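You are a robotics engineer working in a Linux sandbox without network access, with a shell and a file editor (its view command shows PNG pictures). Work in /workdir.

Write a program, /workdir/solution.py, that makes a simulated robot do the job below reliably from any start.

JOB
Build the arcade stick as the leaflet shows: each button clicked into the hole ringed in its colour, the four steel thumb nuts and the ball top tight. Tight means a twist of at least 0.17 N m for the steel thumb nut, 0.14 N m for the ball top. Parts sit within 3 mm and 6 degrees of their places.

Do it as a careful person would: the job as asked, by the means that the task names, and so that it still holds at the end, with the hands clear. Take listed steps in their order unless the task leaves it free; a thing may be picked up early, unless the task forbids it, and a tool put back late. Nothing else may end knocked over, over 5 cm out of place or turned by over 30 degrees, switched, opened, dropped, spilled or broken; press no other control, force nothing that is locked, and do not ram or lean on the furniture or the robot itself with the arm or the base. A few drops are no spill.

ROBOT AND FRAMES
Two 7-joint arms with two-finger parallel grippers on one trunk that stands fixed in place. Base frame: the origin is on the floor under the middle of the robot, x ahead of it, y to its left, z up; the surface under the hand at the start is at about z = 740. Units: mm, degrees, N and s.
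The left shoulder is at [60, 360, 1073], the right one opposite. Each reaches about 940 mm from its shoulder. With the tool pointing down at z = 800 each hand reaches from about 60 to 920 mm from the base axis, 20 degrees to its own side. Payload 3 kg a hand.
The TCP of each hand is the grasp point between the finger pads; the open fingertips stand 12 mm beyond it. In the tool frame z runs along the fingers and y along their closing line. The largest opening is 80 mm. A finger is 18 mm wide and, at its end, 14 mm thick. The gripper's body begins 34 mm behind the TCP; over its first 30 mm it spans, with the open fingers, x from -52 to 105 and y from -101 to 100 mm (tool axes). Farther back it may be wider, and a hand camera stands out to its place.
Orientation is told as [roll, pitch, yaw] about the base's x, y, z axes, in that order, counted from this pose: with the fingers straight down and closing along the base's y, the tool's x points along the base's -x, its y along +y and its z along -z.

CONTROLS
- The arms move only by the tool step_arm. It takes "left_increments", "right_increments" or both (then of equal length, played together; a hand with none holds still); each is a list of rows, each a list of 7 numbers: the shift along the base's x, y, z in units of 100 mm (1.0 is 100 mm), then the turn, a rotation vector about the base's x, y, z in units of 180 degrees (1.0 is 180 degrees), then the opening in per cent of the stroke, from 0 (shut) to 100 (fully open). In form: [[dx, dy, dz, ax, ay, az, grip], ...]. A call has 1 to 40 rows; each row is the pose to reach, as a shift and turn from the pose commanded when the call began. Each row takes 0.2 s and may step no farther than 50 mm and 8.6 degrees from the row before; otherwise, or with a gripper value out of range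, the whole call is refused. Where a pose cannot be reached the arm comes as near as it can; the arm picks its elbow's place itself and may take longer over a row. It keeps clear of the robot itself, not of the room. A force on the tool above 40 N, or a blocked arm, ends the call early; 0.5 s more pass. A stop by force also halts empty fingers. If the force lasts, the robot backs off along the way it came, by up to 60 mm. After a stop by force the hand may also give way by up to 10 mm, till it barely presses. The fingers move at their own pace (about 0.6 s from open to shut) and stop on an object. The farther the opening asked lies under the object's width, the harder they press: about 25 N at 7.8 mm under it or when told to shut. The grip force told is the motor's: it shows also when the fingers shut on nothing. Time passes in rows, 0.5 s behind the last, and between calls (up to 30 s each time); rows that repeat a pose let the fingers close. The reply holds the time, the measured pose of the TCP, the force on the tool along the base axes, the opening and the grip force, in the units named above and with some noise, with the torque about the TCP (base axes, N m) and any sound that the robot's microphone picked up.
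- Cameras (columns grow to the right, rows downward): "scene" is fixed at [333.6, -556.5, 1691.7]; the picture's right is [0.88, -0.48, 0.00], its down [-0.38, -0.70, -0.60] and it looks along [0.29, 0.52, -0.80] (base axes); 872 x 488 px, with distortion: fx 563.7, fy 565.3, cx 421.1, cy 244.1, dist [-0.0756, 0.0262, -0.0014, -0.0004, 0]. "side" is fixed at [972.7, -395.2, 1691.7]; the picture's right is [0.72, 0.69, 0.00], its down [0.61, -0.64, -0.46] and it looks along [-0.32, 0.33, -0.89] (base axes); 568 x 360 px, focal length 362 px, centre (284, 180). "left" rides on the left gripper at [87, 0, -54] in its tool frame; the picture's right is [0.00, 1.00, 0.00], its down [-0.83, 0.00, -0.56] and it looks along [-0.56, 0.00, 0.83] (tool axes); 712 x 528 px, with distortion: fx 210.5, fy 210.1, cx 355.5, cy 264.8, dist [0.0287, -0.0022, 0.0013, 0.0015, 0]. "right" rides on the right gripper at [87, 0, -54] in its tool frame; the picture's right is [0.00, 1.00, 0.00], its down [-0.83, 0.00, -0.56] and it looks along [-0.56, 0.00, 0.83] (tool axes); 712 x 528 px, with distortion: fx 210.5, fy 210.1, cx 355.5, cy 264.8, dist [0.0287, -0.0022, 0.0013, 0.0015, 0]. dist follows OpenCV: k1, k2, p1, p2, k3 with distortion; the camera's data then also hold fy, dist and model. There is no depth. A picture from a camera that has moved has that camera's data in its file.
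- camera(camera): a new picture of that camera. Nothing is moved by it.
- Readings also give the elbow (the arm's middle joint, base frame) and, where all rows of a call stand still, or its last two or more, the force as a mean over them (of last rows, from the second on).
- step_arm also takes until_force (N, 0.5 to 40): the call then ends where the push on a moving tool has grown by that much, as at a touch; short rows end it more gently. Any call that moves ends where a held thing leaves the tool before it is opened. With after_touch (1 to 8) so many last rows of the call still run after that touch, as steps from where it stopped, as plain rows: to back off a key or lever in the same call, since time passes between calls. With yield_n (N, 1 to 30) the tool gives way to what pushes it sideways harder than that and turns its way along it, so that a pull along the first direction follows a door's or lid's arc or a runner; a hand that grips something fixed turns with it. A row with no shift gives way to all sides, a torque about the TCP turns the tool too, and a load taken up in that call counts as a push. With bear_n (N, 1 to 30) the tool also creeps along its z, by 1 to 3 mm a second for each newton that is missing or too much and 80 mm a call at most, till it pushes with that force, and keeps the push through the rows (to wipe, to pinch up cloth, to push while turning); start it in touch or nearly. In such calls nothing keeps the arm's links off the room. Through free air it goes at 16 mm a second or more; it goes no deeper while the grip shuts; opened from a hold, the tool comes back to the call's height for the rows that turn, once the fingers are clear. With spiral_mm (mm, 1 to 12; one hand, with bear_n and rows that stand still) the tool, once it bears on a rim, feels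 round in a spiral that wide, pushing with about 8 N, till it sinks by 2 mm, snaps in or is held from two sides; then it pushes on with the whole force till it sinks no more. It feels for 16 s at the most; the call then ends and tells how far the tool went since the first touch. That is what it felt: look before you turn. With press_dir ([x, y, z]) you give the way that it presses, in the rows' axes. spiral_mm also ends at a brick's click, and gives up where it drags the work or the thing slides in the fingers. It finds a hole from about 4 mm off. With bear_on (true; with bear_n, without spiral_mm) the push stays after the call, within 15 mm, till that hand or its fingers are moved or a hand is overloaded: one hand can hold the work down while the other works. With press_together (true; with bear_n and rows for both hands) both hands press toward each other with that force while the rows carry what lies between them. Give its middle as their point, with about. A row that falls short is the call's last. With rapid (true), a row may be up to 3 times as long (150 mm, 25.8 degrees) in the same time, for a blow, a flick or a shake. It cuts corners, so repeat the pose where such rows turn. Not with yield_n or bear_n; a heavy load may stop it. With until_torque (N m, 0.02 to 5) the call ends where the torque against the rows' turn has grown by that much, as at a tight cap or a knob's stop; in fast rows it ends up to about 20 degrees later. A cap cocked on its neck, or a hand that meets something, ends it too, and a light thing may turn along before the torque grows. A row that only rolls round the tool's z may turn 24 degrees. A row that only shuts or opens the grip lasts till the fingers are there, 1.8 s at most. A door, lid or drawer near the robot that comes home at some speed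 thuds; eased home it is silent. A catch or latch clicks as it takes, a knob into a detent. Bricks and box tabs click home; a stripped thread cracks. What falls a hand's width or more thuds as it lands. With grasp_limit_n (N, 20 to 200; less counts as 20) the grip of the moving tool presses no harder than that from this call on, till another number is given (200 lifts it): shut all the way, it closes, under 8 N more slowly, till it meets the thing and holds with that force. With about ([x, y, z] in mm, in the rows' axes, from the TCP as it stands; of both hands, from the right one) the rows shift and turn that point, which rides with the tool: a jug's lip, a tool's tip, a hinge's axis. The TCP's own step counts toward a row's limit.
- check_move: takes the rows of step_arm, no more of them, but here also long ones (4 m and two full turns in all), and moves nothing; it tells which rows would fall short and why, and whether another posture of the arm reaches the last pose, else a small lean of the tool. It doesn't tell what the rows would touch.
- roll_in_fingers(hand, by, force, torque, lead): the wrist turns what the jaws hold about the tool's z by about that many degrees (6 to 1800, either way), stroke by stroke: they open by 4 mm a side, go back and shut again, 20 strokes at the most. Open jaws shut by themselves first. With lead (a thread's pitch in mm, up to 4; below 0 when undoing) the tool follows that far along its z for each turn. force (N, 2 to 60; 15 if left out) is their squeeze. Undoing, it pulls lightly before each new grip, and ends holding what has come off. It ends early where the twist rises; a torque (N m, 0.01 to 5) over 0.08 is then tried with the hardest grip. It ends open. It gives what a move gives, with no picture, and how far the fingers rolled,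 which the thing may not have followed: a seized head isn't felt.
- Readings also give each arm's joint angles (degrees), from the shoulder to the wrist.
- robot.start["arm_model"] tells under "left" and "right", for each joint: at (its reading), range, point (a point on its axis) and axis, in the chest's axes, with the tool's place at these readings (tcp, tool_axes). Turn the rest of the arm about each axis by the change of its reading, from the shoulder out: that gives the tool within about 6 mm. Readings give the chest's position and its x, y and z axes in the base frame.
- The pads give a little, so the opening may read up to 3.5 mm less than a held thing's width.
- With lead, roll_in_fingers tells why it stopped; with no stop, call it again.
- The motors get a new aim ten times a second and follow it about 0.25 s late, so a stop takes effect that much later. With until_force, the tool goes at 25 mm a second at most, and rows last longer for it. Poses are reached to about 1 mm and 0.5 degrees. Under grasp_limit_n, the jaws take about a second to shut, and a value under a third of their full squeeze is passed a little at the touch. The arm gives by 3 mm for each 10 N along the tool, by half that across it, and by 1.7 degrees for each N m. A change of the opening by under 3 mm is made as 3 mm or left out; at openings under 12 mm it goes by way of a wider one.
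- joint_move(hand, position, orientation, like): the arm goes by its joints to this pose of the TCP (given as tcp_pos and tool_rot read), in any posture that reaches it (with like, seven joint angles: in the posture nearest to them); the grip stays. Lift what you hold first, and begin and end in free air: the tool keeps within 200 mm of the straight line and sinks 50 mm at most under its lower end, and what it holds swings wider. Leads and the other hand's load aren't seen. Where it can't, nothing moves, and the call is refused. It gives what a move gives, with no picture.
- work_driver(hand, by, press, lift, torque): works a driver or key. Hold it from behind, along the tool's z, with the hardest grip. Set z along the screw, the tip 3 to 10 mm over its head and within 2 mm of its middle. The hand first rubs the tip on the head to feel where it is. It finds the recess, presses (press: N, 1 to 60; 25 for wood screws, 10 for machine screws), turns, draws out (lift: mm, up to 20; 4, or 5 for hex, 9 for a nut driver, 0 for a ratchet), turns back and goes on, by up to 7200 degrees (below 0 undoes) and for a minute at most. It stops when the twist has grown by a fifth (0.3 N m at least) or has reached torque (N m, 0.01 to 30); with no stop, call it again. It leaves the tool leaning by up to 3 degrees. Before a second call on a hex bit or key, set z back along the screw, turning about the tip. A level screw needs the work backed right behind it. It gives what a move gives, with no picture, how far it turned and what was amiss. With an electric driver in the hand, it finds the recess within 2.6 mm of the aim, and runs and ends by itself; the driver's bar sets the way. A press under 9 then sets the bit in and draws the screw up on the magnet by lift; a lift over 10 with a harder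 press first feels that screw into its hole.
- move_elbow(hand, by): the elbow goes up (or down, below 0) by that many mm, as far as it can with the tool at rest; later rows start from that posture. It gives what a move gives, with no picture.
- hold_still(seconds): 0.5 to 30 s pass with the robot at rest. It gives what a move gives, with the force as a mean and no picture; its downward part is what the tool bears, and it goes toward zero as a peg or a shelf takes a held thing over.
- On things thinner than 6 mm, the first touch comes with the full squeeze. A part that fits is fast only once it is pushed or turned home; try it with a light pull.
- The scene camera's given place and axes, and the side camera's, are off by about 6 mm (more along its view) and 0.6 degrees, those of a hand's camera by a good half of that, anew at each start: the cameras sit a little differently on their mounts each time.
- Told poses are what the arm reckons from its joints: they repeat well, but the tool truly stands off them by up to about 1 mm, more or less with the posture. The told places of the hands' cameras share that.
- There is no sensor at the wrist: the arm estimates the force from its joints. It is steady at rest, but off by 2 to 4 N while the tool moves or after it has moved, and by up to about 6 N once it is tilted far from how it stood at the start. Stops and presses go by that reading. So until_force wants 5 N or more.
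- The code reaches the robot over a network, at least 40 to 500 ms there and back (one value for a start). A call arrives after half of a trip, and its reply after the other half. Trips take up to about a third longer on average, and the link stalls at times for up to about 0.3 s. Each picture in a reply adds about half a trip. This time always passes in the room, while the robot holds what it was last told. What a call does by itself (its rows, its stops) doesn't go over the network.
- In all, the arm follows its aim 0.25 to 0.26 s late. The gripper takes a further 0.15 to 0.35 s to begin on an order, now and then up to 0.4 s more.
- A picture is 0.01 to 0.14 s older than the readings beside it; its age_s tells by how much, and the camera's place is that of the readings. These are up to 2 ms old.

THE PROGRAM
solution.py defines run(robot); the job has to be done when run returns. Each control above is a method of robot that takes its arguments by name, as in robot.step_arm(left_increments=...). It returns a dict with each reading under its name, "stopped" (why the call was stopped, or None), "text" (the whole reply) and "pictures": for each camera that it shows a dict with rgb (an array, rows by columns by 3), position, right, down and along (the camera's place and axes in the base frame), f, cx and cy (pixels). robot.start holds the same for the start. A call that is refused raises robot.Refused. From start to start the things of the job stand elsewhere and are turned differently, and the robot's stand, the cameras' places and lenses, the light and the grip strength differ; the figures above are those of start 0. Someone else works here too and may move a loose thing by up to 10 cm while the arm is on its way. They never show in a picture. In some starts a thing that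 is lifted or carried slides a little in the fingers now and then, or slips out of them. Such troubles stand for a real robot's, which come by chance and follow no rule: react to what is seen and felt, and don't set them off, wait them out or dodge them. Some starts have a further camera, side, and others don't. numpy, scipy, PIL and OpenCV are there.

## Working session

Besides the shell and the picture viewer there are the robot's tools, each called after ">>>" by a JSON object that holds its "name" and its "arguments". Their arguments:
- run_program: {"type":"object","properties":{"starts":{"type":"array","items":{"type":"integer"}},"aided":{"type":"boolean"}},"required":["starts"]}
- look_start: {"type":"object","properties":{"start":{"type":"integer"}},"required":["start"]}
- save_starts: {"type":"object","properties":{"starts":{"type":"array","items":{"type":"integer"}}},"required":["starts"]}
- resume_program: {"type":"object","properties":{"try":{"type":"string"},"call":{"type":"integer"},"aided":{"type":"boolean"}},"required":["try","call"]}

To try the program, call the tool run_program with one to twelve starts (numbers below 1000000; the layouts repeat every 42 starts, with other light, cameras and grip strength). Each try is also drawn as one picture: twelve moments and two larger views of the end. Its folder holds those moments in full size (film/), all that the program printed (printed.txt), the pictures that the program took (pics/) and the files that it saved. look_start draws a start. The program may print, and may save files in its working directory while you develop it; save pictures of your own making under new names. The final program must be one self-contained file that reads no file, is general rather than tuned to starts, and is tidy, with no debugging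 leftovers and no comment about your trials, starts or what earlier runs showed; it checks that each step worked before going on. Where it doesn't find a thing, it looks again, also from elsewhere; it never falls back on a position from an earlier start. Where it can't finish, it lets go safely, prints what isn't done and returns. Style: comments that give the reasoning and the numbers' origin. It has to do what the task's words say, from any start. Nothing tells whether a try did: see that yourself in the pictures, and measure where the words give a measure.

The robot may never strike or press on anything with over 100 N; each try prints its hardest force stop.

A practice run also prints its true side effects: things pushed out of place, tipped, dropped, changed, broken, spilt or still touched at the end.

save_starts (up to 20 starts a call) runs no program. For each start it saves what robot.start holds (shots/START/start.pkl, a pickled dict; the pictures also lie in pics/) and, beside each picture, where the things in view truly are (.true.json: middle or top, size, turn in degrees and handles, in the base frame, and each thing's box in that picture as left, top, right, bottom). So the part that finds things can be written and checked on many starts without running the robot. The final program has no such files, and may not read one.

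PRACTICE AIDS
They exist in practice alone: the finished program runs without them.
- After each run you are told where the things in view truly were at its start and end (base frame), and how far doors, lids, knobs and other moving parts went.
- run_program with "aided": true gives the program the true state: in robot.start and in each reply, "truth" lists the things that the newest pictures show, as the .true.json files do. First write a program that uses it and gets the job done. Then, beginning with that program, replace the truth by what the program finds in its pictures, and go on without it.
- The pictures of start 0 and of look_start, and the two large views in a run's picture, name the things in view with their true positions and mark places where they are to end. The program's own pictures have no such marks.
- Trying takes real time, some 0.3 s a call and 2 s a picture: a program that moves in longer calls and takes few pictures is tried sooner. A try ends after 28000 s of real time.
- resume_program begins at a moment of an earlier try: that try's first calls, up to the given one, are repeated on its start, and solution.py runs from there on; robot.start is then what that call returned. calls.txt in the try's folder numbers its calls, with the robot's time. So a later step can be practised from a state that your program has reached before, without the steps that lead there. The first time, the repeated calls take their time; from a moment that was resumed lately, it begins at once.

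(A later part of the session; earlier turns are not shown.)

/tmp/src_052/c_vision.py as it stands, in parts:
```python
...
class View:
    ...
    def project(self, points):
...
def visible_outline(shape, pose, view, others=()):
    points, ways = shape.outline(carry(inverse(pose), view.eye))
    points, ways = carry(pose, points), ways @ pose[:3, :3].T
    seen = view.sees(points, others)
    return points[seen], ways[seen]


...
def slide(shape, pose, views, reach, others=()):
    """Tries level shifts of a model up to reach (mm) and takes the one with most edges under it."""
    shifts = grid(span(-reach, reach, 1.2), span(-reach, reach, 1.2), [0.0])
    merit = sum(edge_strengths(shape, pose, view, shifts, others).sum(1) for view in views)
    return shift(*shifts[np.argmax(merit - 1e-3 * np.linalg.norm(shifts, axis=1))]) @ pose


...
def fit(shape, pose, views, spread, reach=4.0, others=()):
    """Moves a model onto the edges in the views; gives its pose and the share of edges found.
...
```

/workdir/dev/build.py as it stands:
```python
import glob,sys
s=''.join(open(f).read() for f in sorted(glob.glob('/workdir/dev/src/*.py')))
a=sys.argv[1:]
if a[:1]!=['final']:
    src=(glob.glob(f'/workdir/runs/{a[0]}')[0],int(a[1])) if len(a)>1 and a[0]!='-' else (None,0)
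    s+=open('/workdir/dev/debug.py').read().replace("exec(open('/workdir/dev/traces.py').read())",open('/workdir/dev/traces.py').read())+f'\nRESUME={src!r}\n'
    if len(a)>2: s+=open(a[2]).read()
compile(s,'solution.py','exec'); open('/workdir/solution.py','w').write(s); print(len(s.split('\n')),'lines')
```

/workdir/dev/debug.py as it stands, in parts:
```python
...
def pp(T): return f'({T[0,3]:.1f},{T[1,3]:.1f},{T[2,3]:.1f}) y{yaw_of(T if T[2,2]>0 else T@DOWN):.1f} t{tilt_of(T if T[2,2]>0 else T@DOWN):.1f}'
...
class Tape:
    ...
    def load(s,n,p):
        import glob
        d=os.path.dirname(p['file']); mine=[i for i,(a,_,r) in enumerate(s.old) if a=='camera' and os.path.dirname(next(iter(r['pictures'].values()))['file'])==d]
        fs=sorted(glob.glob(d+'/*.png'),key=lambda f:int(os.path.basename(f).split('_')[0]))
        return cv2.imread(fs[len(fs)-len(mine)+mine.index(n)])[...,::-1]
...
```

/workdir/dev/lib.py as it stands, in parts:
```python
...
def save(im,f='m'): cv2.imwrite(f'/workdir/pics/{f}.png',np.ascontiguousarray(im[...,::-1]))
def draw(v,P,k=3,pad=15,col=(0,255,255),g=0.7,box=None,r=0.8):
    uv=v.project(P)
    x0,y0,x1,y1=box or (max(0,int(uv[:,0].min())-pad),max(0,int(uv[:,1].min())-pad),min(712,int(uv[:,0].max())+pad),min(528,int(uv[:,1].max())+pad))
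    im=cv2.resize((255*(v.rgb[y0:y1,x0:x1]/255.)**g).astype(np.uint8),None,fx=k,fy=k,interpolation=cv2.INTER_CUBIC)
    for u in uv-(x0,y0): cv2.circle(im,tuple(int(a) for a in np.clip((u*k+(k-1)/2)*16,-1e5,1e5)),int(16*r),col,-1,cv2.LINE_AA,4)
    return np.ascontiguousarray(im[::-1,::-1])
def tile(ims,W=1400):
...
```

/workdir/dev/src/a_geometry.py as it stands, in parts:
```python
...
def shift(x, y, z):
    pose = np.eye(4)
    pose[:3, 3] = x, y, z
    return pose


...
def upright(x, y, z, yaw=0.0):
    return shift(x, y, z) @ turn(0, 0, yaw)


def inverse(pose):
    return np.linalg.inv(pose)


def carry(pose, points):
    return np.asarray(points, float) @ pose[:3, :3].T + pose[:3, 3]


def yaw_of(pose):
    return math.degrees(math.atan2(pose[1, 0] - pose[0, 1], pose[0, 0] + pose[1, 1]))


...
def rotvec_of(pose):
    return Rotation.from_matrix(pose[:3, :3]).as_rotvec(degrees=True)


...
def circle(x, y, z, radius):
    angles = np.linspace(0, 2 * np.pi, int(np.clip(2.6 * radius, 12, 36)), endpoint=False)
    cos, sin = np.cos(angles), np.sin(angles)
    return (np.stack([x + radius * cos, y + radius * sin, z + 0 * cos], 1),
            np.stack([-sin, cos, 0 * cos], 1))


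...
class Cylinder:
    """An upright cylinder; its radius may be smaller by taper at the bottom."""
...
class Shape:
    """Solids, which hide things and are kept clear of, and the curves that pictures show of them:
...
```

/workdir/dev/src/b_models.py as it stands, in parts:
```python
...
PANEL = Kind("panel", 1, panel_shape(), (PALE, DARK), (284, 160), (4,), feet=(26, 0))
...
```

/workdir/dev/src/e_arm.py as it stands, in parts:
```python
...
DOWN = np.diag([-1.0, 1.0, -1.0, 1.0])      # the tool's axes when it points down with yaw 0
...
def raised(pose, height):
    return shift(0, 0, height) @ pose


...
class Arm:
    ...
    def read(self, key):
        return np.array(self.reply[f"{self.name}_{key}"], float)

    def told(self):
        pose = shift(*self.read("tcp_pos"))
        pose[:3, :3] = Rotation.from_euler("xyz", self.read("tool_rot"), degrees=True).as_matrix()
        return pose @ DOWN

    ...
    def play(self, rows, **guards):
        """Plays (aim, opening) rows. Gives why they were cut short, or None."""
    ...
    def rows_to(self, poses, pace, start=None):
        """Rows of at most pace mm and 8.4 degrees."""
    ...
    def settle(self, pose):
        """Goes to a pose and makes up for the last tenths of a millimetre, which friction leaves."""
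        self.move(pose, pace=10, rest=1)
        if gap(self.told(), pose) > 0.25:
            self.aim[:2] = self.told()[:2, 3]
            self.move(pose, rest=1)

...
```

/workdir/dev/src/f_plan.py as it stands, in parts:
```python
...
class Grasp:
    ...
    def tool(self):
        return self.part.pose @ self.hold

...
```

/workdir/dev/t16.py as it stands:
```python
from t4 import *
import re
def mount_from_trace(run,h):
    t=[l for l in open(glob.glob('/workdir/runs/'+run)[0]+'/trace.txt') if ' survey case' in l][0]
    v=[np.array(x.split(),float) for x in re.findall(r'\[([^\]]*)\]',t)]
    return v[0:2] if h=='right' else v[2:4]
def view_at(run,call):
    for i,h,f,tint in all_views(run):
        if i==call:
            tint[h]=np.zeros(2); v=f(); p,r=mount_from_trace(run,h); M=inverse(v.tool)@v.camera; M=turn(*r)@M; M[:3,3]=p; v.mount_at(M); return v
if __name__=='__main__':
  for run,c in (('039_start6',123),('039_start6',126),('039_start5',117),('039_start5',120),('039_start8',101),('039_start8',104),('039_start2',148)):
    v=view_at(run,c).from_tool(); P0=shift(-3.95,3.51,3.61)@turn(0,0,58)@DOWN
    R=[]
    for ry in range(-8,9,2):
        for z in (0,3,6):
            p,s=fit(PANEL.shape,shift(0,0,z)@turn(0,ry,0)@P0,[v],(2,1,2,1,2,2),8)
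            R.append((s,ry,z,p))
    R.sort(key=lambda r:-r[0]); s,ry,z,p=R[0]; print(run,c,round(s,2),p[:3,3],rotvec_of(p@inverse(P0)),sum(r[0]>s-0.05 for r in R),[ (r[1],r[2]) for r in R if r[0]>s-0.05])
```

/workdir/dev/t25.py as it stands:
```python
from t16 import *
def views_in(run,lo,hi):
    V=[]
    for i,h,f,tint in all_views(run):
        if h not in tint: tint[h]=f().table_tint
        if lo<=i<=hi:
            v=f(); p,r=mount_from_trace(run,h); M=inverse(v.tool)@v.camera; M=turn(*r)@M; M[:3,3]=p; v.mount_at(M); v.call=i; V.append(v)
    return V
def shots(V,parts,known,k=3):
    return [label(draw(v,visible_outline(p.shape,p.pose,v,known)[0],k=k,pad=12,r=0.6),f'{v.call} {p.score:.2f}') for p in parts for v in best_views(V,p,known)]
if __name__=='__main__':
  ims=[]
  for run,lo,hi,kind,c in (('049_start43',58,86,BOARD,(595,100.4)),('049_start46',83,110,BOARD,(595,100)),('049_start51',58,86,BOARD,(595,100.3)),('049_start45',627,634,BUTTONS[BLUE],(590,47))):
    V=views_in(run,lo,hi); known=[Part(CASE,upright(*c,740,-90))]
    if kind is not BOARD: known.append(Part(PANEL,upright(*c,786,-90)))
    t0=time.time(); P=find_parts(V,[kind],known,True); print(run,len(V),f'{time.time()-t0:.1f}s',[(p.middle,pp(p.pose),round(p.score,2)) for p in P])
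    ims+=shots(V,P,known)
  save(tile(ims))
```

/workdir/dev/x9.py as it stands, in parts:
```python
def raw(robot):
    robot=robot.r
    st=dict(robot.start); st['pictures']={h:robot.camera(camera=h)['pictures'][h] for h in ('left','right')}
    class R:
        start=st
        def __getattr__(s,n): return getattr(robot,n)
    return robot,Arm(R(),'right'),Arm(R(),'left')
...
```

```bash
cd /workdir/dev; cat > t29.py <<'E'
import pickle,sys,numpy as np
np.set_printoptions(precision=2,suppress=True,linewidth=200)
run,h,a,b=sys.argv[1],sys.argv[2],int(sys.argv[3]),int(sys.argv[4])
L=pickle.load(open(f'/workdir/runs/{run}/log.pkl','rb'))
for i in range(a,b+1):
    n,k,r=L[i]
    if h+'_tcp_pos' in r: print(i,n[:5],np.array(r[h+'_tcp_pos']),np.array(r[h+'_tool_rot']),np.array(r[h+'_contact_force']),r[h+'_grip_width'],(r.get('stopped') or '')[:30],r.get('heard',''))
E
python3 t29.py 053_start53 right 232 254; python3 t29.py 053_start53 left 163 173; python3 t29.py 053_start53 right 372 396;  python3 t29.py 053_start58 right 185 192; grep -n "def start_thread" -A32 /tmp/src_052/h_job.py
```

```text
233 step_ [661.1 111.7 815.7] [   0.1    0.  -126.5] [ 0.4 -1.8 -2.2] 21.4  
234 step_ [661.3 111.5 813.8] [   0.1    0.  -126.5] [ 0.2 -1.2 -1.3] 21.4  
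235 step_ [661.4 111.6 809.8] [   0.1    0.  -126.5] [ 0.  -2.4  2.9] 21.4  
236 step_ [660.2 112.3 809.4] [   0.2    0.1 -126.6] [ 3.7 -2.6  0.9] 21.2  
237 step_ [660.2 112.3 809.3] [   0.3    0.  -126.7] [ 0.9 -6.7  2. ] 21.2  
238 step_ [660.2 112.3 809.3] [   0.4    0.  -126.7] [ 0.  -5.2  2. ] 21.2  
239 step_ [660.2 112.3 809.3] [   0.4    0.1 -126.7] [ 3.4 -2.8  1.1] 21.2  
240 step_ [660.2 112.3 809.3] [   0.4    0.2 -126.7] [ 7.  -0.1 -0.4] 21.2  
241 step_ [660.1 112.3 809.3] [   0.3    0.2 -126.7] [ 7.4 -1.7 -0.2] 21.2  
242 step_ [660.2 112.3 809.3] [   0.4    0.1 -126.7] [ 4.  -4.2  0.8] 21.2  
243 step_ [660.2 112.4 809.3] [   0.4    0.  -126.7] [ 1.1 -6.5  1.8] 21.2  
244 step_ [660.2 112.4 809.3] [   0.3   -0.1 -126.6] [-2.8 -7.3  3. ] 21.2  
245 step_ [660.2 112.4 809.3] [   0.2    0.  -126.6] [ 0.1 -3.7  1.6] 21.2  
246 step_ [660.2 112.3 809.3] [   0.2    0.1 -126.6] [ 3.3 -1.3  0.7] 21.2  
247 step_ [660.2 112.3 809.3] [   0.1    0.2 -126.6] [6.3 0.7 0.1] 21.2  
248 step_ [660.2 112.3 809.3] [   0.1    0.2 -126.6] [ 7.3 -0.6 -0.2] 21.2  
249 step_ [660.1 112.3 809.3] [   0.1    0.2 -126.6] [ 7.1 -0.6 -0.1] 21.2  
250 step_ [660.1 112.3 809.3] [   0.1    0.2 -126.7] [ 7.1 -2.4  0.4] 21.2  
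251 step_ [660.1 112.4 809.3] [   0.2    0.1 -126.7] [ 4.6 -6.   1.6] 21.2  
252 step_ [660.1 112.4 809.3] [   0.4    0.  -126.7] [ 1.5 -8.6  2.3] 21.2  
253 step_ [658.6 116.2 824.7] [   0.2    0.2 -126.5] [ 0.4 -0.4 -1.1] 21.2  
254 step_ [362.4  -0.5 799.1] [ 0.1  0.  90.4] [ 0.7 -1.3 -2.3] 21.2  
163 step_ [525.1 112.3 815.8] [ 0.  -0.1 76.4] [ 0.6 -0.1  0.4] 21.4  
164 step_ [525.  112.5 813.7] [ 0.  -0.1 76.4] [0.5 0.1 1. ] 21.4  
165 step_ [524.  111.9 813.8] [ 0.  -0.1 76.4] [0.9 0.5 0.7] 21.4  
166 step_ [524.4 111.9 810.9] [-0.1 -0.1 76.4] [-2.   1.4  8.6] 21.4  
167 step_ [527.2 110.9 810.9] [ 0.  -0.1 76.4] [-3.4  1.2  7.8] 21.4  
168 step_ [527.3 110.8 810.9] [-0.1 -0.1 76.4] [-3.1  0.9  7.6] 21.4  
169 step_ [527.4 110.7 810.9] [-0.1 -0.1 76.4] [-2.7  0.8  7.3] 21.4  
170 step_ [527.7 110.7 810.3] [-0.2 -0.2 76.4] [2.2 0.3 3.3] 21.3  
171 step_ [527.2 110.6 809.6] [-0.1 -0.1 76.3] [ 0.1 -2.   4.2] 21.2  
172 step_ [527.6 110.3 808.9] [ -0.3  -0.3 136.9] [ 0.7 -0.5 -2.4] 21.2  
173 step_ [526.2 110.3 808.5] [ 0.2 -0.2 76.2] [ 0.5 -0.6 -0.8] 31.2  
373 step_ [ 527.2 -112.9  815. ] [  -0.4   -0.2 -136.4] [-2.  -0.3 -2.8] 21.4  
374 step_ [ 527.4 -113.   812.8] [  -0.4   -0.2 -136.5] [-1.8  0.4 -2.6] 21.4  
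375 step_ [ 527.9 -113.8  812.6] [  -0.4   -0.2 -136.5] [-1.6  0.1 -3. ] 21.4  
376 step_ [ 527.9 -114.   810. ] [  -0.4   -0.2 -136.4] [-3.5 -1.   4.6] 21.4  
377 step_ [ 527.1 -112.3  810.2] [  -0.2   -0.1 -136.6] [ 0.4 -1.5  4.1] 21.4  
378 step_ [ 527.2 -111.8  810.1] [  -0.2   -0.2 -136.6] [-0.9 -2.7  4.3] 21.4  
379 step_ [ 527.2 -111.8  810.1] [  -0.3   -0.1 -136.5] [-0.2 -0.7  3.9] 21.4  
380 step_ [ 527.1 -111.7  810.1] [  -0.3   -0.1 -136.5] [-1.3  0.8  3.8] 21.4  
381 step_ [ 526.3 -111.7  809.7] [  -0.2    0.  -136.5] [1.5 0.4 1.9] 21.2  
382 step_ [ 526.3 -111.7  809.7] [  -0.3   -0.1 -136.5] [ 1.3 -0.5  1.3] 21.2  
383 step_ [ 526.3 -111.7  809.6] [  -0.3   -0.2 -136.6] [-0.2 -3.8  2.7] 21.2  
384 step_ [ 526.3 -111.7  809.6] [  -0.4   -0.3 -136.5] [-3.5 -3.8  3.2] 21.2  
385 step_ [ 526.3 -111.7  809.6] [  -0.4   -0.2 -136.5] [-4.5 -2.2  3.5] 21.2  
386 step_ [ 526.3 -111.8  809.6] [  -0.4   -0.2 -136.4] [-3.1  1.2  2.5] 21.2  
387 step_ [ 526.3 -111.8  809.6] [  -0.4   -0.1 -136.4] [-0.9  2.8  1.7] 21.2  
388 step_ [ 526.3 -111.8  809.6] [  -0.2    0.  -136.5] [2.7 2.9 0.2] 21.2  
389 step_ [ 526.2 -111.8  809.6] [  -0.2    0.  -136.4] [2.5 3.  0.3] 21.2  
390 step_ [ 526.2 -111.8  809.6] [  -0.2    0.  -136.5] [3.6 1.2 0.3] 21.2  
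391 step_ [ 526.2 -111.7  809.6] [  -0.1    0.  -136.6] [ 4.6 -0.5  0.4] 21.2  
392 step_ [ 526.2 -111.7  809.6] [  -0.2   -0.1 -136.6] [ 2.3 -2.1  1.3] 21.2  
393 step_ [ 526.2 -111.7  809.6] [  -0.3   -0.2 -136.6] [-0.1 -3.9  2.5] 21.2  
394 step_ [ 525.4 -109.   817.8] [  -0.3   -0.2 -136.3] [  2.1   4.3 -13.6] 21.2  
395 step_ [366.9   1.2 808.2] [ -1.   -0.5 105.4] [15.7 -2.5  7.6] 21.2  
396 step_ [366.6   2.1 801.7] [ -0.1  -0.4 105.3] [12.   6.8 -5.1] 21.4 stopped in row 3 (right hand): 
186 step_ [530.4  59.2 817. ] [   0.2    0.1 -123. ] [ 0.6 -0.6 -1.8] 21.1  
187 step_ [530.6  59.1 814.3] [   0.1    0.1 -123. ] [0.5 0.9 0.6] 21.1  
188 step_ [530.6  59.  814.4] [   0.1    0.1 -123. ] [0.4 0.8 0.6] 21.1  
189 step_ [530.8  59.2 811.9] [   0.1    0.1 -123. ] [-1.  -1.6  7.1] 21.1  
190 step_ [529.4  60.1 811.7] [   0.3    0.2 -123. ] [ 1.5 -1.5  5.3] 21.1  
191 step_ [526.6  61.5 810.3] [  -0.1    0.  -122.9] [-2.4 -1.7 -0.3] 21.1 stopped in row 2 (right hand): 
192 step_ [528.1  61.1 824.2] [  -0.1    0.1 -123. ] [ 0.  -0.1  0.6] 21.1  
130:    def start_thread(self, arm, seat, home):
131-        """A spiral finds the fixed studs. The lever would be dragged about by one; it has play
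132-        enough to find the ball's hole by itself, under a light push (4 mm of give) and a small circle."""
133-        arm.move(raised(home, seat.entry + 4), pace=8)
134-        arm.settle(raised(home, seat.entry + 1.5))
135-        if seat.kind is BALL:
136-            pushed = raised(home, seat.entry - 4)
137-            arm.move(pushed, *(pushed @ shift(x, y, 0) for x, y in FEELING[1:7]), pushed, pace=1, rest=2)
138-        elif not arm.feel_round():
139-            raise Trouble(f"the {seat.kind.name} does not find its stud")
140-
141-    def screw(self, arm, seat):
142-        """Turns the part about its own axis, stroke by stroke, till the fingers slip on it."""
143-        start, hold, wide = arm.told() @ arm.held.pose, inverse(arm.held.pose), arm.held_width + 10
144-        first, arm.held = arm.aim_for(arm.told()), None
145-        strokes = math.ceil((seat.halt / PITCH + 0.5) * 360 / STROKE)
146-
147-        def swing(end, stroke, opening, pause=None):
148-            """Rolls to an angle of the stroke, and follows the thread; first 3 rows may stand with another opening."""
149-            begin, depth = (first - arm.aim)[[5, 2]]
150-            way = np.linspace((begin, depth), (end, min(stroke * STROKE / 360 * PITCH, seat.halt)),
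151-                              math.ceil(abs(end - begin) / 23.01) + 1)
152-            aims = [arm.aim_for(raised(start @ turn(0, 0, -angle), -down) @ hold) for angle, down in way]
153-            arm.play([(aims[0], pause)] * 3 * (pause is not None) + [(aim, opening) for aim in aims[1:]])
154-
155-        def take_anew(stroke):
156-            swing(0, stroke, wide, wide)
157-            if abs(arm.grip(0, grasp_limit_n=seat.squeeze) - arm.held_width) > 2.5:
158-                raise Trouble(f"the {seat.kind.name} has come off its thread")
159-
160-        for stroke in range(strokes):
161-            swing(STROKE, stroke + 1, 0)
162-            take_anew(stroke + 1)
```

```bash
cd /workdir/dev; grep -n "def feel_round" -A12 /tmp/src_052/e_arm.py; for r in /workdir/runs/04[3-9]_*; do echo $r; grep -E "start_thread|STOP step" $r/trace.txt | cut -c1-130 | grep -v "held thing"; done
```

```text
173:    def feel_round(self):
174-        """Has the robot feel for a hole in a spiral. Gives whether it has sunk in."""
175-        why = self.play([(self.aim, self.opening)] * 3, bear_n=8, spiral_mm=4)
176-        self.aim = self.aim_for(self.told())
177-        return "it sank" in (why or "")
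178-
179-    def grip(self, opening, **limit):
180-        """Moves the fingers alone, and gives the opening that they come to."""
181-        self.play([(self.aim, opening)] * 4, **limit)
182-        return float(self.read("grip_width"))
183-
184-    def feels_twist(self, twist):
185-        """Has the robot turn what is between the fingers. Gives whether that took this twist."""
/workdir/runs/043_start2
557 1116s STOP step_arm stopped in row 2 (right hand): the force on the tool passed its limit at 40 N (the readings are from after
/workdir/runs/043_start5
/workdir/runs/043_start6
/workdir/runs/043_start8
/workdir/runs/044_start2
/workdir/runs/045_start8
/workdir/runs/046_start2
/workdir/runs/047_start8
/workdir/runs/048_start8
0 1746s start_thread [0.2 0.  7.6] F[-4.4  1.8  4.7] []
/workdir/runs/049_start43
/workdir/runs/049_start44
141 267s start_thread TROUBLE the thumb nut does not find its stud
167 324s STOP step_arm stopped in row 3 (left hand): it sank and bears again, or is held from two sides; the commanded pose is now
167 324s start_thread [-2.58  0.72  6.27] F[-2.  -0.6  1.6] ['uch: [-2.3, 0.3, -0.3]']
189 396s STOP step_arm stopped in row 12 (left hand): the force on the tool passed its limit at 40 N (the readings are from after 
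214 456s STOP step_arm stopped in row 3 (left hand): it sank and bears again, or is held from two sides; the commanded pose is now
214 456s start_thread [ 0.29 -0.35  5.93] F[-1.  -0.6  0.4] ['ouch: [-0.1, 0.0, 0.0]']
264 591s STOP step_arm stopped in row 3 (right hand): it sank and bears again, or is held from two sides; the commanded pose is no
264 591s start_thread [-0.4   0.55  6.45] F[-0.2  0.2  3.9] ['uch: [-0.2, -0.2, 0.0]']
312 722s STOP step_arm stopped in row 3 (right hand): it sank and bears again, or is held from two sides; the commanded pose is no
312 722s start_thread [-0.6   0.14  6.25] F[ 1.4 -1.1  2.6] ['touch: [0.2, 0.0, 0.0]']
725 1429s start_thread [0.16 0.35 5.35] F[-0.8 -0.1  4.7] []
/workdir/runs/049_start45
173 370s STOP step_arm stopped in row 3 (left hand): it sank and bears again, or is held from two sides; the commanded pose is now
173 370s start_thread [-2.35 -1.21  5.9 ] F[-3.6 -0.7  1.1] ['ch: [-1.6, -0.6, -0.3]']
237 565s STOP step_arm stopped in row 3 (right hand): it sank and bears again, or is held from two sides; the commanded pose is no
237 565s start_thread [-0.19 -0.24  5.28] F[0.7 0.9 1.3] ['ouch: [0.0, 0.1, -0.3]']
299 751s STOP step_arm stopped in row 3 (right hand): it sank and bears again, or is held from two sides; the commanded pose is no
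299 751s start_thread [-0.13 -0.32  6.06] F[-0.4  0.5  2.8] ['ch: [-0.1, -0.1, -0.1]']
424 1081s start_thread TROUBLE the thumb nut does not find its stud
450 1142s STOP step_arm stopped in row 3 (left hand): it sank and bears again, or is held from two sides; the commanded pose is no
450 1142s start_thread [-2.62  0.27  5.96] F[0.9 0.7 0.5] ['ch: [-2.0, -0.1, -0.1]']
478 1236s STOP step_arm stopped in row 9 (left hand): the force on the tool passed its limit at 40 N (the readings are from after 
/workdir/runs/049_start46
/workdir/runs/049_start47
564 1100s STOP step_arm stopped in row 3 (right hand): it sank and bears again, or is held from two sides; the commanded pose is n
564 1100s start_thread [-0.58  0.21  5.61] F[-1.7 -2.2  0.1] ['ch: [-0.4, -0.2, -0.4]']
705 1454s STOP step_arm stopped in row 3 (left hand): it sank and bears again, or is held from two sides; the commanded pose is no
705 1454s start_thread [-0.97 -0.08  5.52] F[-1.8  0.3  0. ] ['uch: [-0.9, 0.5, -0.2]']
769 1634s STOP step_arm stopped in row 3 (right hand): it sank and bears again, or is held from two sides; the commanded pose is n
769 1634s start_thread [0.56 0.16 6.03] F[0.1 0.1 1.4] ['ouch: [0.0, 0.0, -0.2]']
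831 1810s STOP step_arm stopped in row 3 (right hand): it sank and bears again, or is held from two sides; the commanded pose is n
831 1810s start_thread [-0.62  0.11  5.33] F[-2.2 -0.8 -1. ] ['ch: [-0.5, -0.5, -0.4]']
1229 2539s start_thread [0.41 0.51 6.76] F[-0.1  2.1  6.3] []
/workdir/runs/049_start48
364 669s STOP step_arm stopped in row 3 (left hand): it sank and bears again, or is held from two sides; the commanded pose is now
364 669s start_thread [-1.07 -0.07  5.74] F[-1.1  0.3  2.2] ['ch: [-1.0, -0.4, -0.4]']
/workdir/runs/049_start50
161 274s start_thread TROUBLE the thumb nut does not find its stud
187 322s STOP step_arm stopped in row 3 (left hand): it sank and bears again, or is held from two sides; the commanded pose is now
187 322s start_thread [-1.73  1.27  5.75] F[ 1.3 -1.2  0.1] ['uch: [-2.2, 1.8, -1.1]']
235 455s STOP step_arm stopped in row 3 (right hand): it sank and bears again, or is held from two sides; the commanded pose is no
235 455s start_thread [-1.84 -0.49  6.61] F[ 1.5  1.3 -1.1] ['uch: [-2.6, -0.3, 0.3]']
287 585s STOP step_arm stopped in row 3 (right hand): it sank and bears again, or is held from two sides; the commanded pose is no
287 585s start_thread [ 0.42 -0.44  6.53] F[ 0.6  1.2 -1. ] ['touch: [0.0, 0.0, 0.0]']
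307 646s STOP step_arm stopped in row 13 (right hand): the force on the tool passed its limit at 40 N (the readings are from after
337 704s STOP step_arm stopped in row 3 (right hand): the force on the tool passed its limit at 40 N (the readings are from after 
337 704s start_thread TROUBLE the thumb nut does not find its stud
408 826s STOP step_arm stopped in row 3 (right hand): it sank and bears again, or is held from two sides; the commanded pose is no
408 826s start_thread [-0.56 -0.95  7.29] F[ 0.7  0.6 -0.3] ['ch: [-0.3, -1.4, -1.1]']
840 1498s start_thread [ 0.18 -0.38  7.08] F[-1.8 -2.2  5.3] []
/workdir/runs/049_start51
```

```bash
cd /workdir/dev; head -9 x9.py > xraw.py; cat xraw.py > x30.py; cat >> x30.py <<'E'
def _run(robot):
    robot,r,l=raw(robot)
    r.opening=0; T=r.told(); yaw=yaw_of(T@DOWN)
    C=upright(660.2,112.3,803.8,yaw)@DOWN
    def st(tag,cmd): print(tag,(r.told()-C)[:3,3],'cmd',(cmd-C)[:3,3],r.read('contact_force'),r.read('grip_width'),(r.reply['stopped'] or '')[:50],r.reply.get('heard',''))
    def go(p,pace=1,rest=2):
        a=r.rows_to([p],pace); r.play([(x,0) for x in a+a[-1:]*rest])
    for d in [(0,0),(0.5,0),(1,0),(1.5,0),(2,0),(3,0),(4.5,0),(6,0),(0,0.5),(0,1),(0,1.5),(0,2.5),(-1,0),(0,-1)]:
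        P=shift(*d,0)@C
        go(raised(P,12),8,0); r.settle(raised(P,10)); p0=(r.told()-C)[:3,3]
        go(raised(P,4.5)); print(p0,end=' '); st('down',raised(P,4.5))
        go(raised(P,9.5)); st('      up',raised(P,9.5))
E
python3 build.py - 0 x30.py
```

```text
Traceback (most recent call last):
  File "/workdir/dev/build.py", line 8, in <module>
    compile(s,'solution.py','exec'); open('/workdir/solution.py','w').write(s); print(len(s.split('\n')),'lines')
    ~~~~~~~^^^^^^^^^^^^^^^^^^^^^^^^
  File "solution.py", line 2016
    def _run(robot):
    ^^^
IndentationError: expected an indented block after function definition on line 2015
```

>>> {"name": "resume_program", "arguments": {"try": "053_start53", "call": 232}}

```text
start 53: the program ran to its end; ended at 467 s after 0 calls; force stops 0; side effects: as nut is still touched; picture: runs/054_start53/film.png
truly, at the start (base frame, mm): lever unit middle [763.0, 154.0, 780.0], turned -83.0 degrees; encoder board middle [745.0, 0.0, 761.0], turned -90.0 degrees; shaft sleeve middle [701.0, 4.0, 757.0], turned 135.0 degrees; dust washer middle [745.0, -111.0, 757.0], turned -90.0 degrees; control panel middle [689.0, 301.0, 768.0], turned -8.0 degrees; steel thumb nut middle [447.0, -221.0, 746.0], turned -69.0 degrees; steel thumb nut middle [723.0, -178.0, 746.0], turned 56.0 degrees; steel thumb nut middle [409.0, -355.0, 746.0], turned 27.0 degrees; steel thumb nut middle [668.0, -271.0, 746.0], turned -8.0 degrees; red arcade button middle [864.0, -309.0, 755.0], turned -110.0 degrees; yellow arcade button middle [648.0, -179.0, 755.0], turned 27.0 degrees; blue arcade button middle [658.0, -378.0, 755.0], turned 33.0 degrees; white arcade button middle [802.0, -281.0, 755.0],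 turned 81.0 degrees; blue arcade button middle [738.0, -356.0, 755.0], turned 133.0 degrees; white arcade button middle [571.0, -172.0, 755.0], turned -60.0 degrees; red arcade button middle [490.0, -394.0, 755.0], turned -72.0 degrees
truly, at the end (base frame, mm): lever unit middle [589.0, 76.0, 786.0], turned -90.0 degrees; encoder board middle [589.0, -45.0, 760.0], turned -90.0 degrees; shaft sleeve middle [701.0, 4.0, 757.0], turned 135.0 degrees; dust washer middle [745.0, -111.0, 757.0], turned -90.0 degrees; control panel middle [594.0, -1.0, 788.0], turned -90.0 degrees; steel thumb nut middle [526.0, 112.0, 796.0], turned 90.0 degrees; steel thumb nut middle [723.0, -178.0, 746.0], turned 56.0 degrees; steel thumb nut middle [660.0, 115.0, 826.0], turned -130.0 degrees; steel thumb nut middle [668.0, -271.0, 746.0], turned -8.0 degrees; red arcade button middle [864.0, -309.0, 755.0], turned -110.0 degrees; yellow arcade button middle [648.0, -179.0, 755.0], turned 27.0 degrees; blue arcade button middle [658.0, -378.0, 755.0], turned 33.0 degrees; white arcade button middle [802.0, -281.0, 755.0], turned 81.0 degrees; blue arcade button middle [738.0, -356.0, 755.0], turned 133.0 degrees; white arcade button middle [571.0, -172.0, 755.0], turned -60.0 degrees; red arcade button middle [490.0, -394.0, 755.0], turned -72.0 degrees
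elf.told_mount = inverse(self.told()) @ camera_pose(robot.start["pictures"][name])
                                                                      ~~~~~~~~~~~~~~~~~~~~~~~^^^^^^
KeyError: 'left'

calls 1 real 0 cpu 1
```

```bash
cd /workdir/dev; head -8 x9.py > xraw.py; tail -3 xraw.py; cat xraw.py > x30.py; cat >> x30.py <<'E'
def _run(robot):
    robot,r,l=raw(robot)
    r.opening=0; T=r.told(); yaw=yaw_of(T@DOWN); print(pp(T))
    C=upright(660.2,112.3,803.8,yaw)@DOWN
    def st(tag,cmd): print(tag,(r.told()-C)[:3,3].round(1),r.read('contact_force'),r.read('grip_width'),(r.reply['stopped'] or '')[:50],r.reply.get('heard',''),end=' ')
    def go(p,pace=1,rest=2):
        a=r.rows_to([p],pace); r.play([(x,0) for x in a+a[-1:]*rest])
    for d in [(0,0),(0.5,0),(1,0),(1.5,0),(2,0),(3,0),(4.5,0),(6,0),(0,0.5),(0,1),(0,1.5),(0,2.5),(-1,0),(0,-1)]:
        P=shift(*d,0)@C
        go(raised(P,12),8,0); r.settle(raised(P,10)); p0=(r.told()-C)[:2,3].round(1)
        go(raised(P,4.5)); print(p0,end=' '); st('down',raised(P,4.5))
        go(raised(P,9.5)); st('up',raised(P,9.5)); print()
E
python3 build.py - 0 x30.py
```

```text
        start=st
        def __getattr__(s,n): return getattr(robot,n)
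    return robot,Arm(R(),'right'),Arm(R(),'left')
2027 lines
```

>>> {"name": "resume_program", "arguments": {"try": "053_start53", "call": 232}}

```text
start 53: the program ran to its end; ended at 571 s after 69 calls; force stops 0; side effects: as nut is still touched; picture: runs/055_start53/film.png
truly, at the start (base frame, mm): lever unit middle [763.0, 154.0, 780.0], turned -83.0 degrees; encoder board middle [745.0, 0.0, 761.0], turned -90.0 degrees; shaft sleeve middle [701.0, 4.0, 757.0], turned 135.0 degrees; dust washer middle [745.0, -111.0, 757.0], turned -90.0 degrees; control panel middle [689.0, 301.0, 768.0], turned -8.0 degrees; steel thumb nut middle [447.0, -221.0, 746.0], turned -69.0 degrees; steel thumb nut middle [723.0, -178.0, 746.0], turned 56.0 degrees; steel thumb nut middle [409.0, -355.0, 746.0], turned 27.0 degrees; steel thumb nut middle [668.0, -271.0, 746.0], turned -8.0 degrees; red arcade button middle [864.0, -309.0, 755.0], turned -110.0 degrees; yellow arcade button middle [648.0, -179.0, 755.0], turned 27.0 degrees; blue arcade button middle [658.0, -378.0, 755.0], turned 33.0 degrees; white arcade button middle [802.0, -281.0, 755.0], turned 81.0 degrees; blue arcade button middle [738.0, -356.0, 755.0], turned 133.0 degrees; white arcade button middle [571.0, -172.0, 755.0], turned -60.0 degrees; red arcade button middle [490.0, -394.0, 755.0], turned -72.0 degrees
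truly, at the end (base frame, mm): lever unit middle [594.0, 76.0, 786.0], turned -90.0 degrees; encoder board middle [590.0, -45.0, 760.0], turned -91.0 degrees; shaft sleeve middle [701.0, 4.0, 757.0], turned 135.0 degrees; dust washer middle [745.0, -111.0, 757.0], turned -90.0 degrees; control panel middle [596.0, -1.0, 788.0], turned -91.0 degrees; steel thumb nut middle [531.0, 113.0, 796.0], turned 89.0 degrees; steel thumb nut middle [723.0, -178.0, 746.0], turned 56.0 degrees; steel thumb nut middle [659.0, 108.0, 807.0], turned -144.0 degrees; steel thumb nut middle [668.0, -271.0, 746.0], turned -8.0 degrees; red arcade button middle [864.0, -309.0, 755.0], turned -110.0 degrees; yellow arcade button middle [648.0, -179.0, 755.0], turned 27.0 degrees; blue arcade button middle [658.0, -378.0, 755.0], turned 33.0 degrees; white arcade button middle [802.0, -281.0, 755.0], turned 81.0 degrees; blue arcade button middle [738.0, -356.0, 755.0], turned 133.0 degrees; white arcade button middle [571.0, -172.0, 755.0], turned -60.0 degrees; red arcade button middle [490.0, -394.0, 755.0], turned -72.0 degrees
(658.5,113.9,831.5) y-126.5 t0.1
[-0.2 -0.3] down [-0.3 -0.4  5.2] [-0.4 -2.2 -0.6] 21.4   up [0.1 0.  9.7] [ 0.3 -0.5 -2. ] 21.4   
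[-0.2 -0.1] down [-0.4 -0.4  5. ] [-0.3 -2.5 -2. ] 21.4   up [ 0.3  0.2 10.1] [ 0.1 -1.6 -1.9] 21.4   
[1.  0.5] down [0.9 1.1 5. ] [-1.2 -0.7 -2.7] 21.2   up [0.8 0.2 9.9] [-0.1 -1.2 -2.5] 21.2   
[1.6 0.6] down [1.3 0.6 4.9] [ 0.6 -0.6 -2.9] 21.2   up [1.1 0.3 9.6] [-0.1 -1.7 -3.1] 21.2   
[2.4 0. ] down [2.2 0.2 5.1] [-0.4 -0.3 -2.1] 21.2   up [2.2 0.5 9.7] [-0.6 -1.3 -2.7] 21.2   
[3.1 0.4] down [3.1 0.6 5.2] [-1.7  1.2 -1.9] 21.2   up [3.4 0.4 9.7] [-0.1 -1.6 -2.1] 21.2   
[3.9 0.3] down [4.1 0.5 5.1] [ 1.1 -2.9 -3.6] 21.2   up [4.7 0.9 9.6] [ 0.1 -2.8 -2. ] 21.2   
[6.2 0. ] down [5.9 0.4 5.2] [ 0.8 -0.8 -2.1] 21.2   up [6.2 0.3 9.7] [-0.1 -2.1 -2.7] 21.2   
[0.1 0.8] down [0.3 0.9 6.9] [-1.6 -2.6  0.2] 21.2   up [-0.5  0.3 10. ] [-0.6 -2.  -3.4] 21.2   
[0.3 0.2] down [0.7 0.8 6.9] [-2.2 -2.4  1.4] 21.2   up [ 0.3  0.7 10. ] [-1.4 -2.  -1.7] 21.2   
[-0.2  1.4] down [0.1 1.7 6.8] [-0.7 -1.   1.8] 21.2   up [ 0.   1.1 10. ] [ 1.1 -1.2 -2.8] 21.2   
[0.  2.5] down [0.1 2.7 6.9] [-1.7 -2.1  1.3] 21.2   up [-0.2  2.7  9.9] [-0.6 -2.1 -3.7] 21.2   
[-0.8 -0.4] down [-1.   0.   6.8] [-2.9 -2.5  1.2] 21.2   up [-1.3  0.   9.8] [-1.9 -1.9 -3.1] 21.2   
[ 0.8 -1.3] down [ 1.  -1.   6.9] [-1.1 -0.9  1.5] 21.2   up [ 0.3 -1.4  9.8] [ 0.2 -0.4 -2.7] 21.2   
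calls 1 real 87 cpu 1
```

```bash
cd /workdir/dev; grep -E "survey|locate|seated" /workdir/runs/053_start53/trace.txt | cut -c1-200; cat v1.py
```

```text
67 130s survey case (594.8,0.4,740.0) y-89.9 t0.2 mounts [ 87.86  -3.2  -56.42][-0.13 -0.12 -0.34] [ 85.36  -1.17 -53.45][ 0.09 -0.04 -0.11]
80 151s locate (595.0,0.3,739.9) y-89.9 t0.0
91 168s locate (596.7,0.2,740.2) y-90.1 t0.0
91 168s seated board 0.84 [-0.86 -0.14  0.07] 0.2
109 197s locate (594.9,0.3,739.9) y-89.9 t0.0
120 213s locate (595.1,0.0,739.9) y-89.9 t0.0
120 213s seated lever 0.86 [-0.48  0.32 -0.19] 0.0
143 251s locate (595.3,-0.3,740.4) y-89.6 t0.0
143 251s seated panel 0.98 [-0.  0.  0.] 0.0
146 255s locate (595.0,-0.1,740.1) y-89.6 t0.0
160 279s locate (595.6,0.0,740.2) y-89.6 t0.0
214 434s locate (594.1,-0.2,740.4) y-89.6 t0.0
214 434s seated thumb nut 0.65 [0.4  0.64 0.09] -0.0
229 462s locate (592.6,0.6,739.5) y-89.4 t0.0
304 633s locate (593.2,0.5,740.0) y-88.8 t0.0
355 783s locate (592.7,1.4,740.0) y-88.7 t0.0
355 783s seated thumb nut 0.72 [ 0.51 -0.   -0.08] -0.0
369 810s locate (589.7,2.7,739.4) y-88.6 t0.0
import sys,glob,pickle,cv2,numpy as np
# usage: v1.py run call[:x0,y0,x1,y1] ...   shows pictures (turned upright) of those calls
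from lib import *
def pics(run):
    d=glob.glob('/workdir/runs/'+run)[0]; log=pickle.load(open(d+'/log.pkl','rb'))
    cams=[i for i,(a,_,r) in enumerate(log) if a=='camera' and d.split('/')[-1] in d and os.path.dirname(next(iter(r['pictures'].values()))['file'])==os.path.dirname(next(iter([r for a,_,r in log if a=='camera'][-1]['pictures'].values()))['file'])]
    fs=sorted(glob.glob(d+'/pics/*.png'),key=lambda f:int(os.path.basename(f).split('_')[0]))
    return dict(zip(cams,fs[len(fs)-len(cams):]))
import os
if __name__=='__main__':
    P=pics(sys.argv[1]); ims=[]; k=float(os.environ.get('K',1.5)); box=os.environ.get('BOX','180,130,540,420')
    for a in sys.argv[2:]:
        c,_,b=a.partition(':'); c=int(c); c=min(P,key=lambda i:abs(i-c)+0.1*(i>c))
        x0,y0,x1,y1=map(int,(b or box).split(',')); im=cv2.imread(P[c])[...,::-1][::-1,::-1]
        im=(255*(im[y0:y1,x0:x1]/255.)**0.75).astype(np.uint8)
        ims.append(label(cv2.resize(im,None,fx=k,fy=k,interpolation=cv2.INTER_CUBIC),c))
    save(tile(ims,int(os.environ.get('W',1400))))
```

```bash
cd /workdir/dev; cat > t30.py <<'E'
from t25 import *
V=views_in('053_start53',226,233); case=upright(592.6,0.6,739.5,-89.4); panel=case@shift(0,0,46)
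STUD=Shape([Cylinder(3,0,8.5)],[circle(0,0,0,3.5)])
ims=[]
for v in V:
    if v.call<229: continue
    P=case@shift(-112,67,50)
    p2,f=fit(PANEL.shape,slide(PANEL.shape,panel,[v],6),[v],(2,2,1,0,0,1),4); p3,f3=fit(PANEL.shape,p2,[v],(2,2,2,1,1,1),3)
    s,fs=fit(STUD,slide(STUD,P,[v],5),[v],(1,1,0.5,0,0,0),2)
    print(v.call,pp(v.tool@DOWN),'stud prior',P[:3,3],'by panel',carry(p2,(-112,67,4)),f,'free',carry(p3,(-112,67,4)),rotvec_of(p3@inverse(p2)),f3,'own',s[:3,3],fs)
    pts=np.vstack([visible_outline(PANEL.shape,panel,v)[0],visible_outline(STUD,P,v)[0]])
    ims.append(draw(v,pts,k=1.6,r=0.7,box=(130,60,600,420)))
    u=v.project(P[:3,3][None])[0].astype(int); ims.append(draw(v,pts,k=7,r=1,box=(u[0]-35,u[1]-35,u[0]+35,u[1]+35)))
save(tile(ims))
E
python3 t30.py
```

```text
229 (608.3,43.8,845.9) yaw -127.0 tilt 0.1 stud prior [658.42 113.3  789.5 ] by panel [658.42 113.29 789.47] 0.8386167146974063 free [658.39 113.31 789.59] [ 0.02 -0.1   0.01] 0.8443804034582133 own [658.05 113.85 789.49] 0.4642857142857143
232 (658.2,115.1,831.5) yaw -126.5 tilt 0.0 stud prior [658.42 113.3  789.5 ] by panel [660.61 115.04 790.36] 0.8315217391304348 free [660.68 115.14 790.5 ] [ 0.07  0.05 -0.01] 0.7945945945945946 own [659.52 113.56 789.63] 0.48484848484848486
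```

View /workdir/pics/m.png

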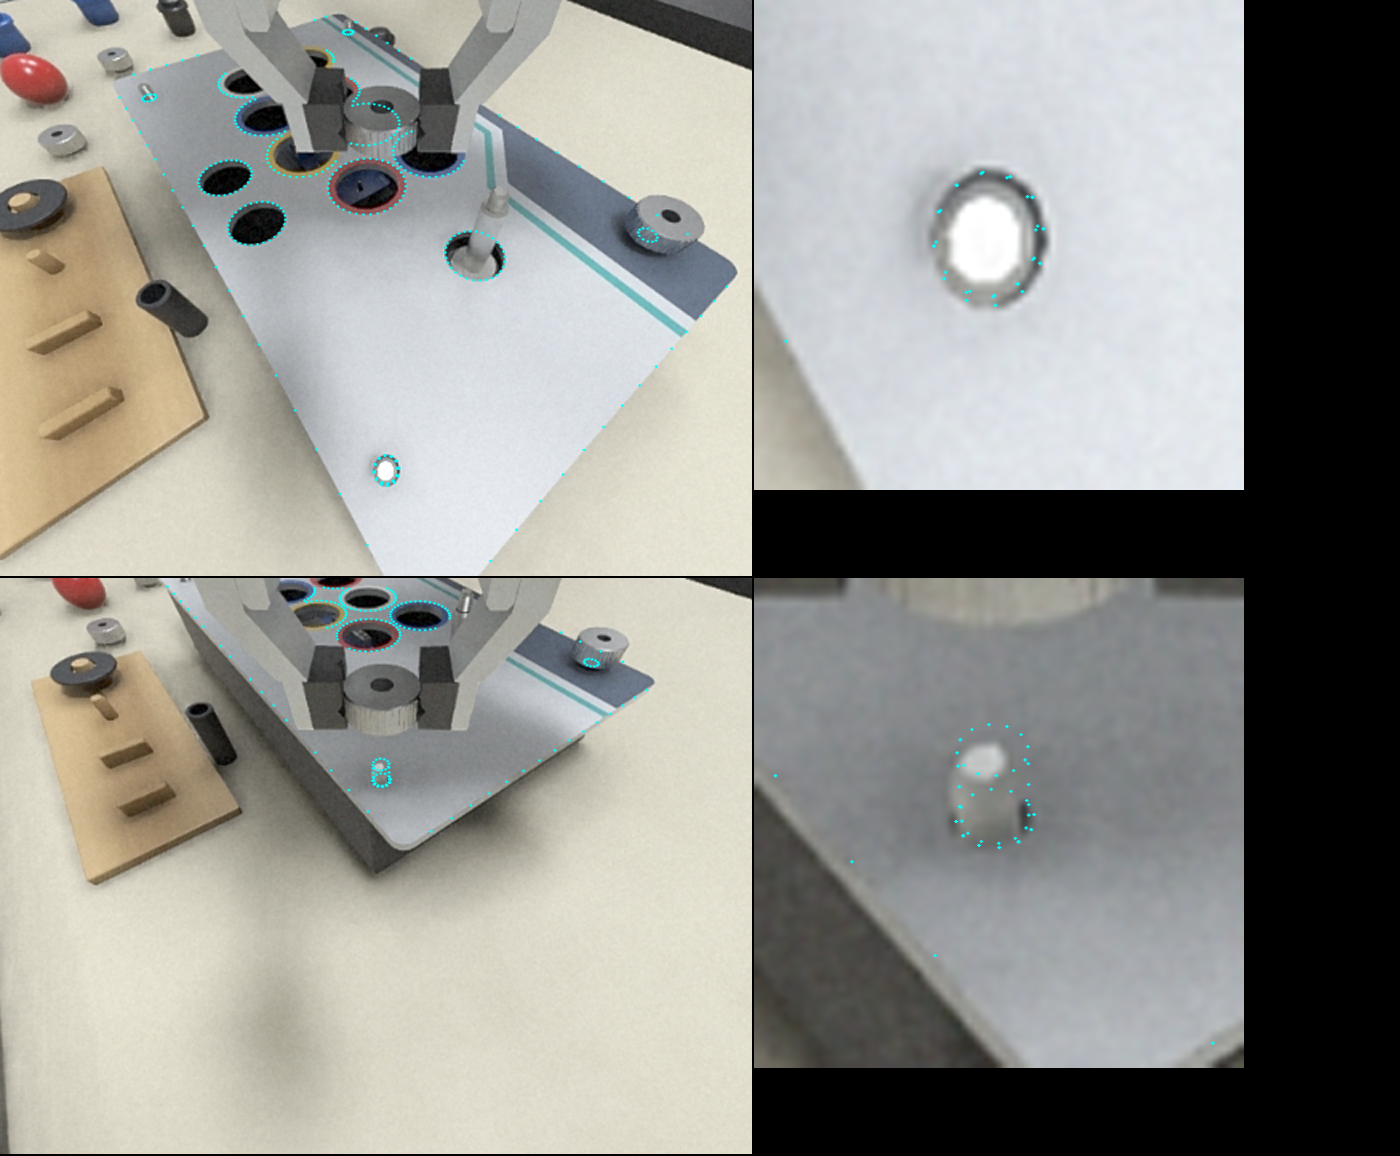

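```bash
cd /workdir/dev; python3 t29.py 049_start44 left 186 191; echo; python3 t29.py 049_start45 left 475 480; echo; python3 t29.py 049_start50 right 304 309; echo;  python3 t29.py 049_start50 right 334 338; for s in 56 57; do grep -E "STOP step" /workdir/runs/053_start$s/trace.txt | cut -c1-100; done; python3 - <<'E'
import pickle
L=pickle.load(open('/workdir/runs/053_start58/log.pkl','rb')); print(L[191][2]['text'][:1200]); print(L[191][1])
E
```

```text
186 step_ [522.5 213.  802.4] [  0.2  -0.1 147.8] [-5.9 -2.2  0.6] 21.0  
187 step_ [523.5 212.8 802.5] [ 0.4  0.3 87.3] [-0.8 -1.7 -0.9] 31.1  
188 step_ [522.7 212.7 802.4] [ 0.4  0.3 87.2] [-3.  -0.3 -0.5] 21.0  
189 step_ [524.3 213.8 802.4] [   0.    -0.2 -156.3] [ 0.3 -2.1 -0.5] 21.4 stopped in row 12 (left hand): 
190 step_ [523.3 211.9 802.6] [ 0.7  0.5 87.3] [-0.8 -3.7  1.7] 31.5  
191 step_ [523.5 213.  802.6] [ 0.4  0.2 87.2] [-2.  -2.6 -0.4] 21.2  

475 step_ [645.9 -67.6 803.5] [  0.   -0.1 -32.5] [ 2.1  0.2 -0.6] 21.5  
476 step_ [646.5 -67.  803.7] [  -0.1   -0.3 -132.3] [ 2.4 -1.3 -0.6] 21.5  
477 step_ [646.3 -67.9 803.6] [  0.   -0.4 127.7] [0.  1.7 1. ] 21.1  
478 step_ [646.7 -67.4 802.7] [  -0.2   -0.9 -136. ] [ 1.1  2.2 -0.3] 31.1 stopped in row 9 (left hand):  
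479 step_ [646.5 -67.1 802.6] [  -0.2   -0.9 -136.2] [-0.8  4.   0.7] 21.5  
480 step_ [645.3 -67.2 802.8] [ -0.3  -0.3 -32.9] [ 1.1  1.5 -0.6] 21.5  

304 step_ [ 528.2 -111.3  804.2] [   0.     0.1 -136.7] [-0.5  1.1 -1.2] 31.2  
305 step_ [ 528.4 -111.5  804.2] [   0.     0.1 -137. ] [-0.2  0.  -0.5] 21.2  
306 step_ [ 527.  -110.9  803.8] [  0.2   0.  -76.1] [ 0.3  1.5 -1.9] 21.2  
307 step_ [ 527.6 -113.1  802.9] [ -0.6   0.1 102.2] [ 0.9  0.6 -0.5] 31.2 stopped in row 13 (right hand) 
308 step_ [ 527.3 -112.9  803.2] [ -0.6   0.1 102.1] [-0.6  2.7 -0.5] 21.2  
309 step_ [ 526.5 -111.4  803.4] [  0.3   0.1 -76.7] [-1.9 -1.1  1.2] 21.4  

334 step_ [ 660.8 -108.2  815.8] [  -0.2    0.2 -142.2] [ 1.   1.4 -0.5] 21.0  
335 step_ [ 660.7 -108.1  813.1] [  -0.2    0.2 -142.1] [ 0.8  1.1 -0.3] 21.0  
336 step_ [ 660.7 -108.1  813.2] [  -0.2    0.2 -142.2] [ 0.7  1.2 -0.3] 21.0  
337 step_ [ 659.7 -110.4  810.3] [  -0.3    0.2 -142.2] [-2.  -2.2 -0.6] 20.8 stopped in row 3 (right hand): 
338 step_ [ 660.6 -109.7  821.8] [  -0.4    0.3 -142.2] [ 0.   1.8 -2.1] 20.8  
358 734s STOP step_arm stopped in row 3 (left hand): the force on the tool passed its limit at 40 N 
139 231s STOP step_arm stopped in row 4 (left hand): the force on the tool passed its limit at 40 N 
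310 659s STOP step_arm stopped in row 5 (right hand): the force on the tool passed its limit at 40 N
487 1105s STOP step_arm stopped in row 24 (right hand): the held thing left the tool; the commanded 
time_s: 387.8
left_tcp_pos: [329.5, 560.2, 1079.6]
left_tool_rot: [-0.2, 0.2, -0.5]
left_contact_force: [0.1, -0.2, -0.3]
left_moment: [0.02, -0.01, -0.07]
left_grip_width: 78.8
left_finger_force: 0.1
left_joint angles: [15.1, -54.9, -43.4, 151.0, -35.0, 77.8, -5.4]
left_elbow: [-142.0, 472.9, 1303.9]
right_tcp_pos: [526.6, 61.5, 810.3]
right_tool_rot: [-0.1, 0.0, -122.9]
right_contact_force: [-2.4, -1.7, -0.3]
right_moment: [0.25, 0.12, -0.25]
right_grip_width: 21.1
right_finger_force: 36.8
right_joint angles: [23.5, 37.5, 19.2, 108.4, -19.1, 37.2, -182.8]
right_elbow: [282.9, -234.0, 1276.0]
right joints allow a turn about the tool's z of: [350.0, -50.0]
chest position: [-0.2, 0.1, 1073.1]
chest axes: [[1.0, 0.0, 0.0001], [0.0, 1.0, 0.0], [-0.0001, 0.0, 1.0]]
stops so far: 1, the hardest at 40 N
stopped in row 2 (right hand): the force on the tool passed its limit at 40 N (the readings are from after the stop); the commanded pose is now the measured one
{'right_increments': [[0.004385068682518067, 0.0066911203370106165, 9.015832740715268e-06, 1.0421090493633962e-25, 6.90224540248159e-20, 9.685319623909562e-18, 0.0], [0.004385068682518067, 0.0066911203370106165, 9.015832740715268e-06, 1.0421090493633962e-25, 6.90224540248159e-20, 9.685319623909562e-18, 0.0], [0.004385068682518067, 0.0066911203370106165, 9.015832740715268e-06, 1.0421090493633962e-25, 6.90224540248159e-20, 9.685319623909562e-18, 0.0]]}
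```

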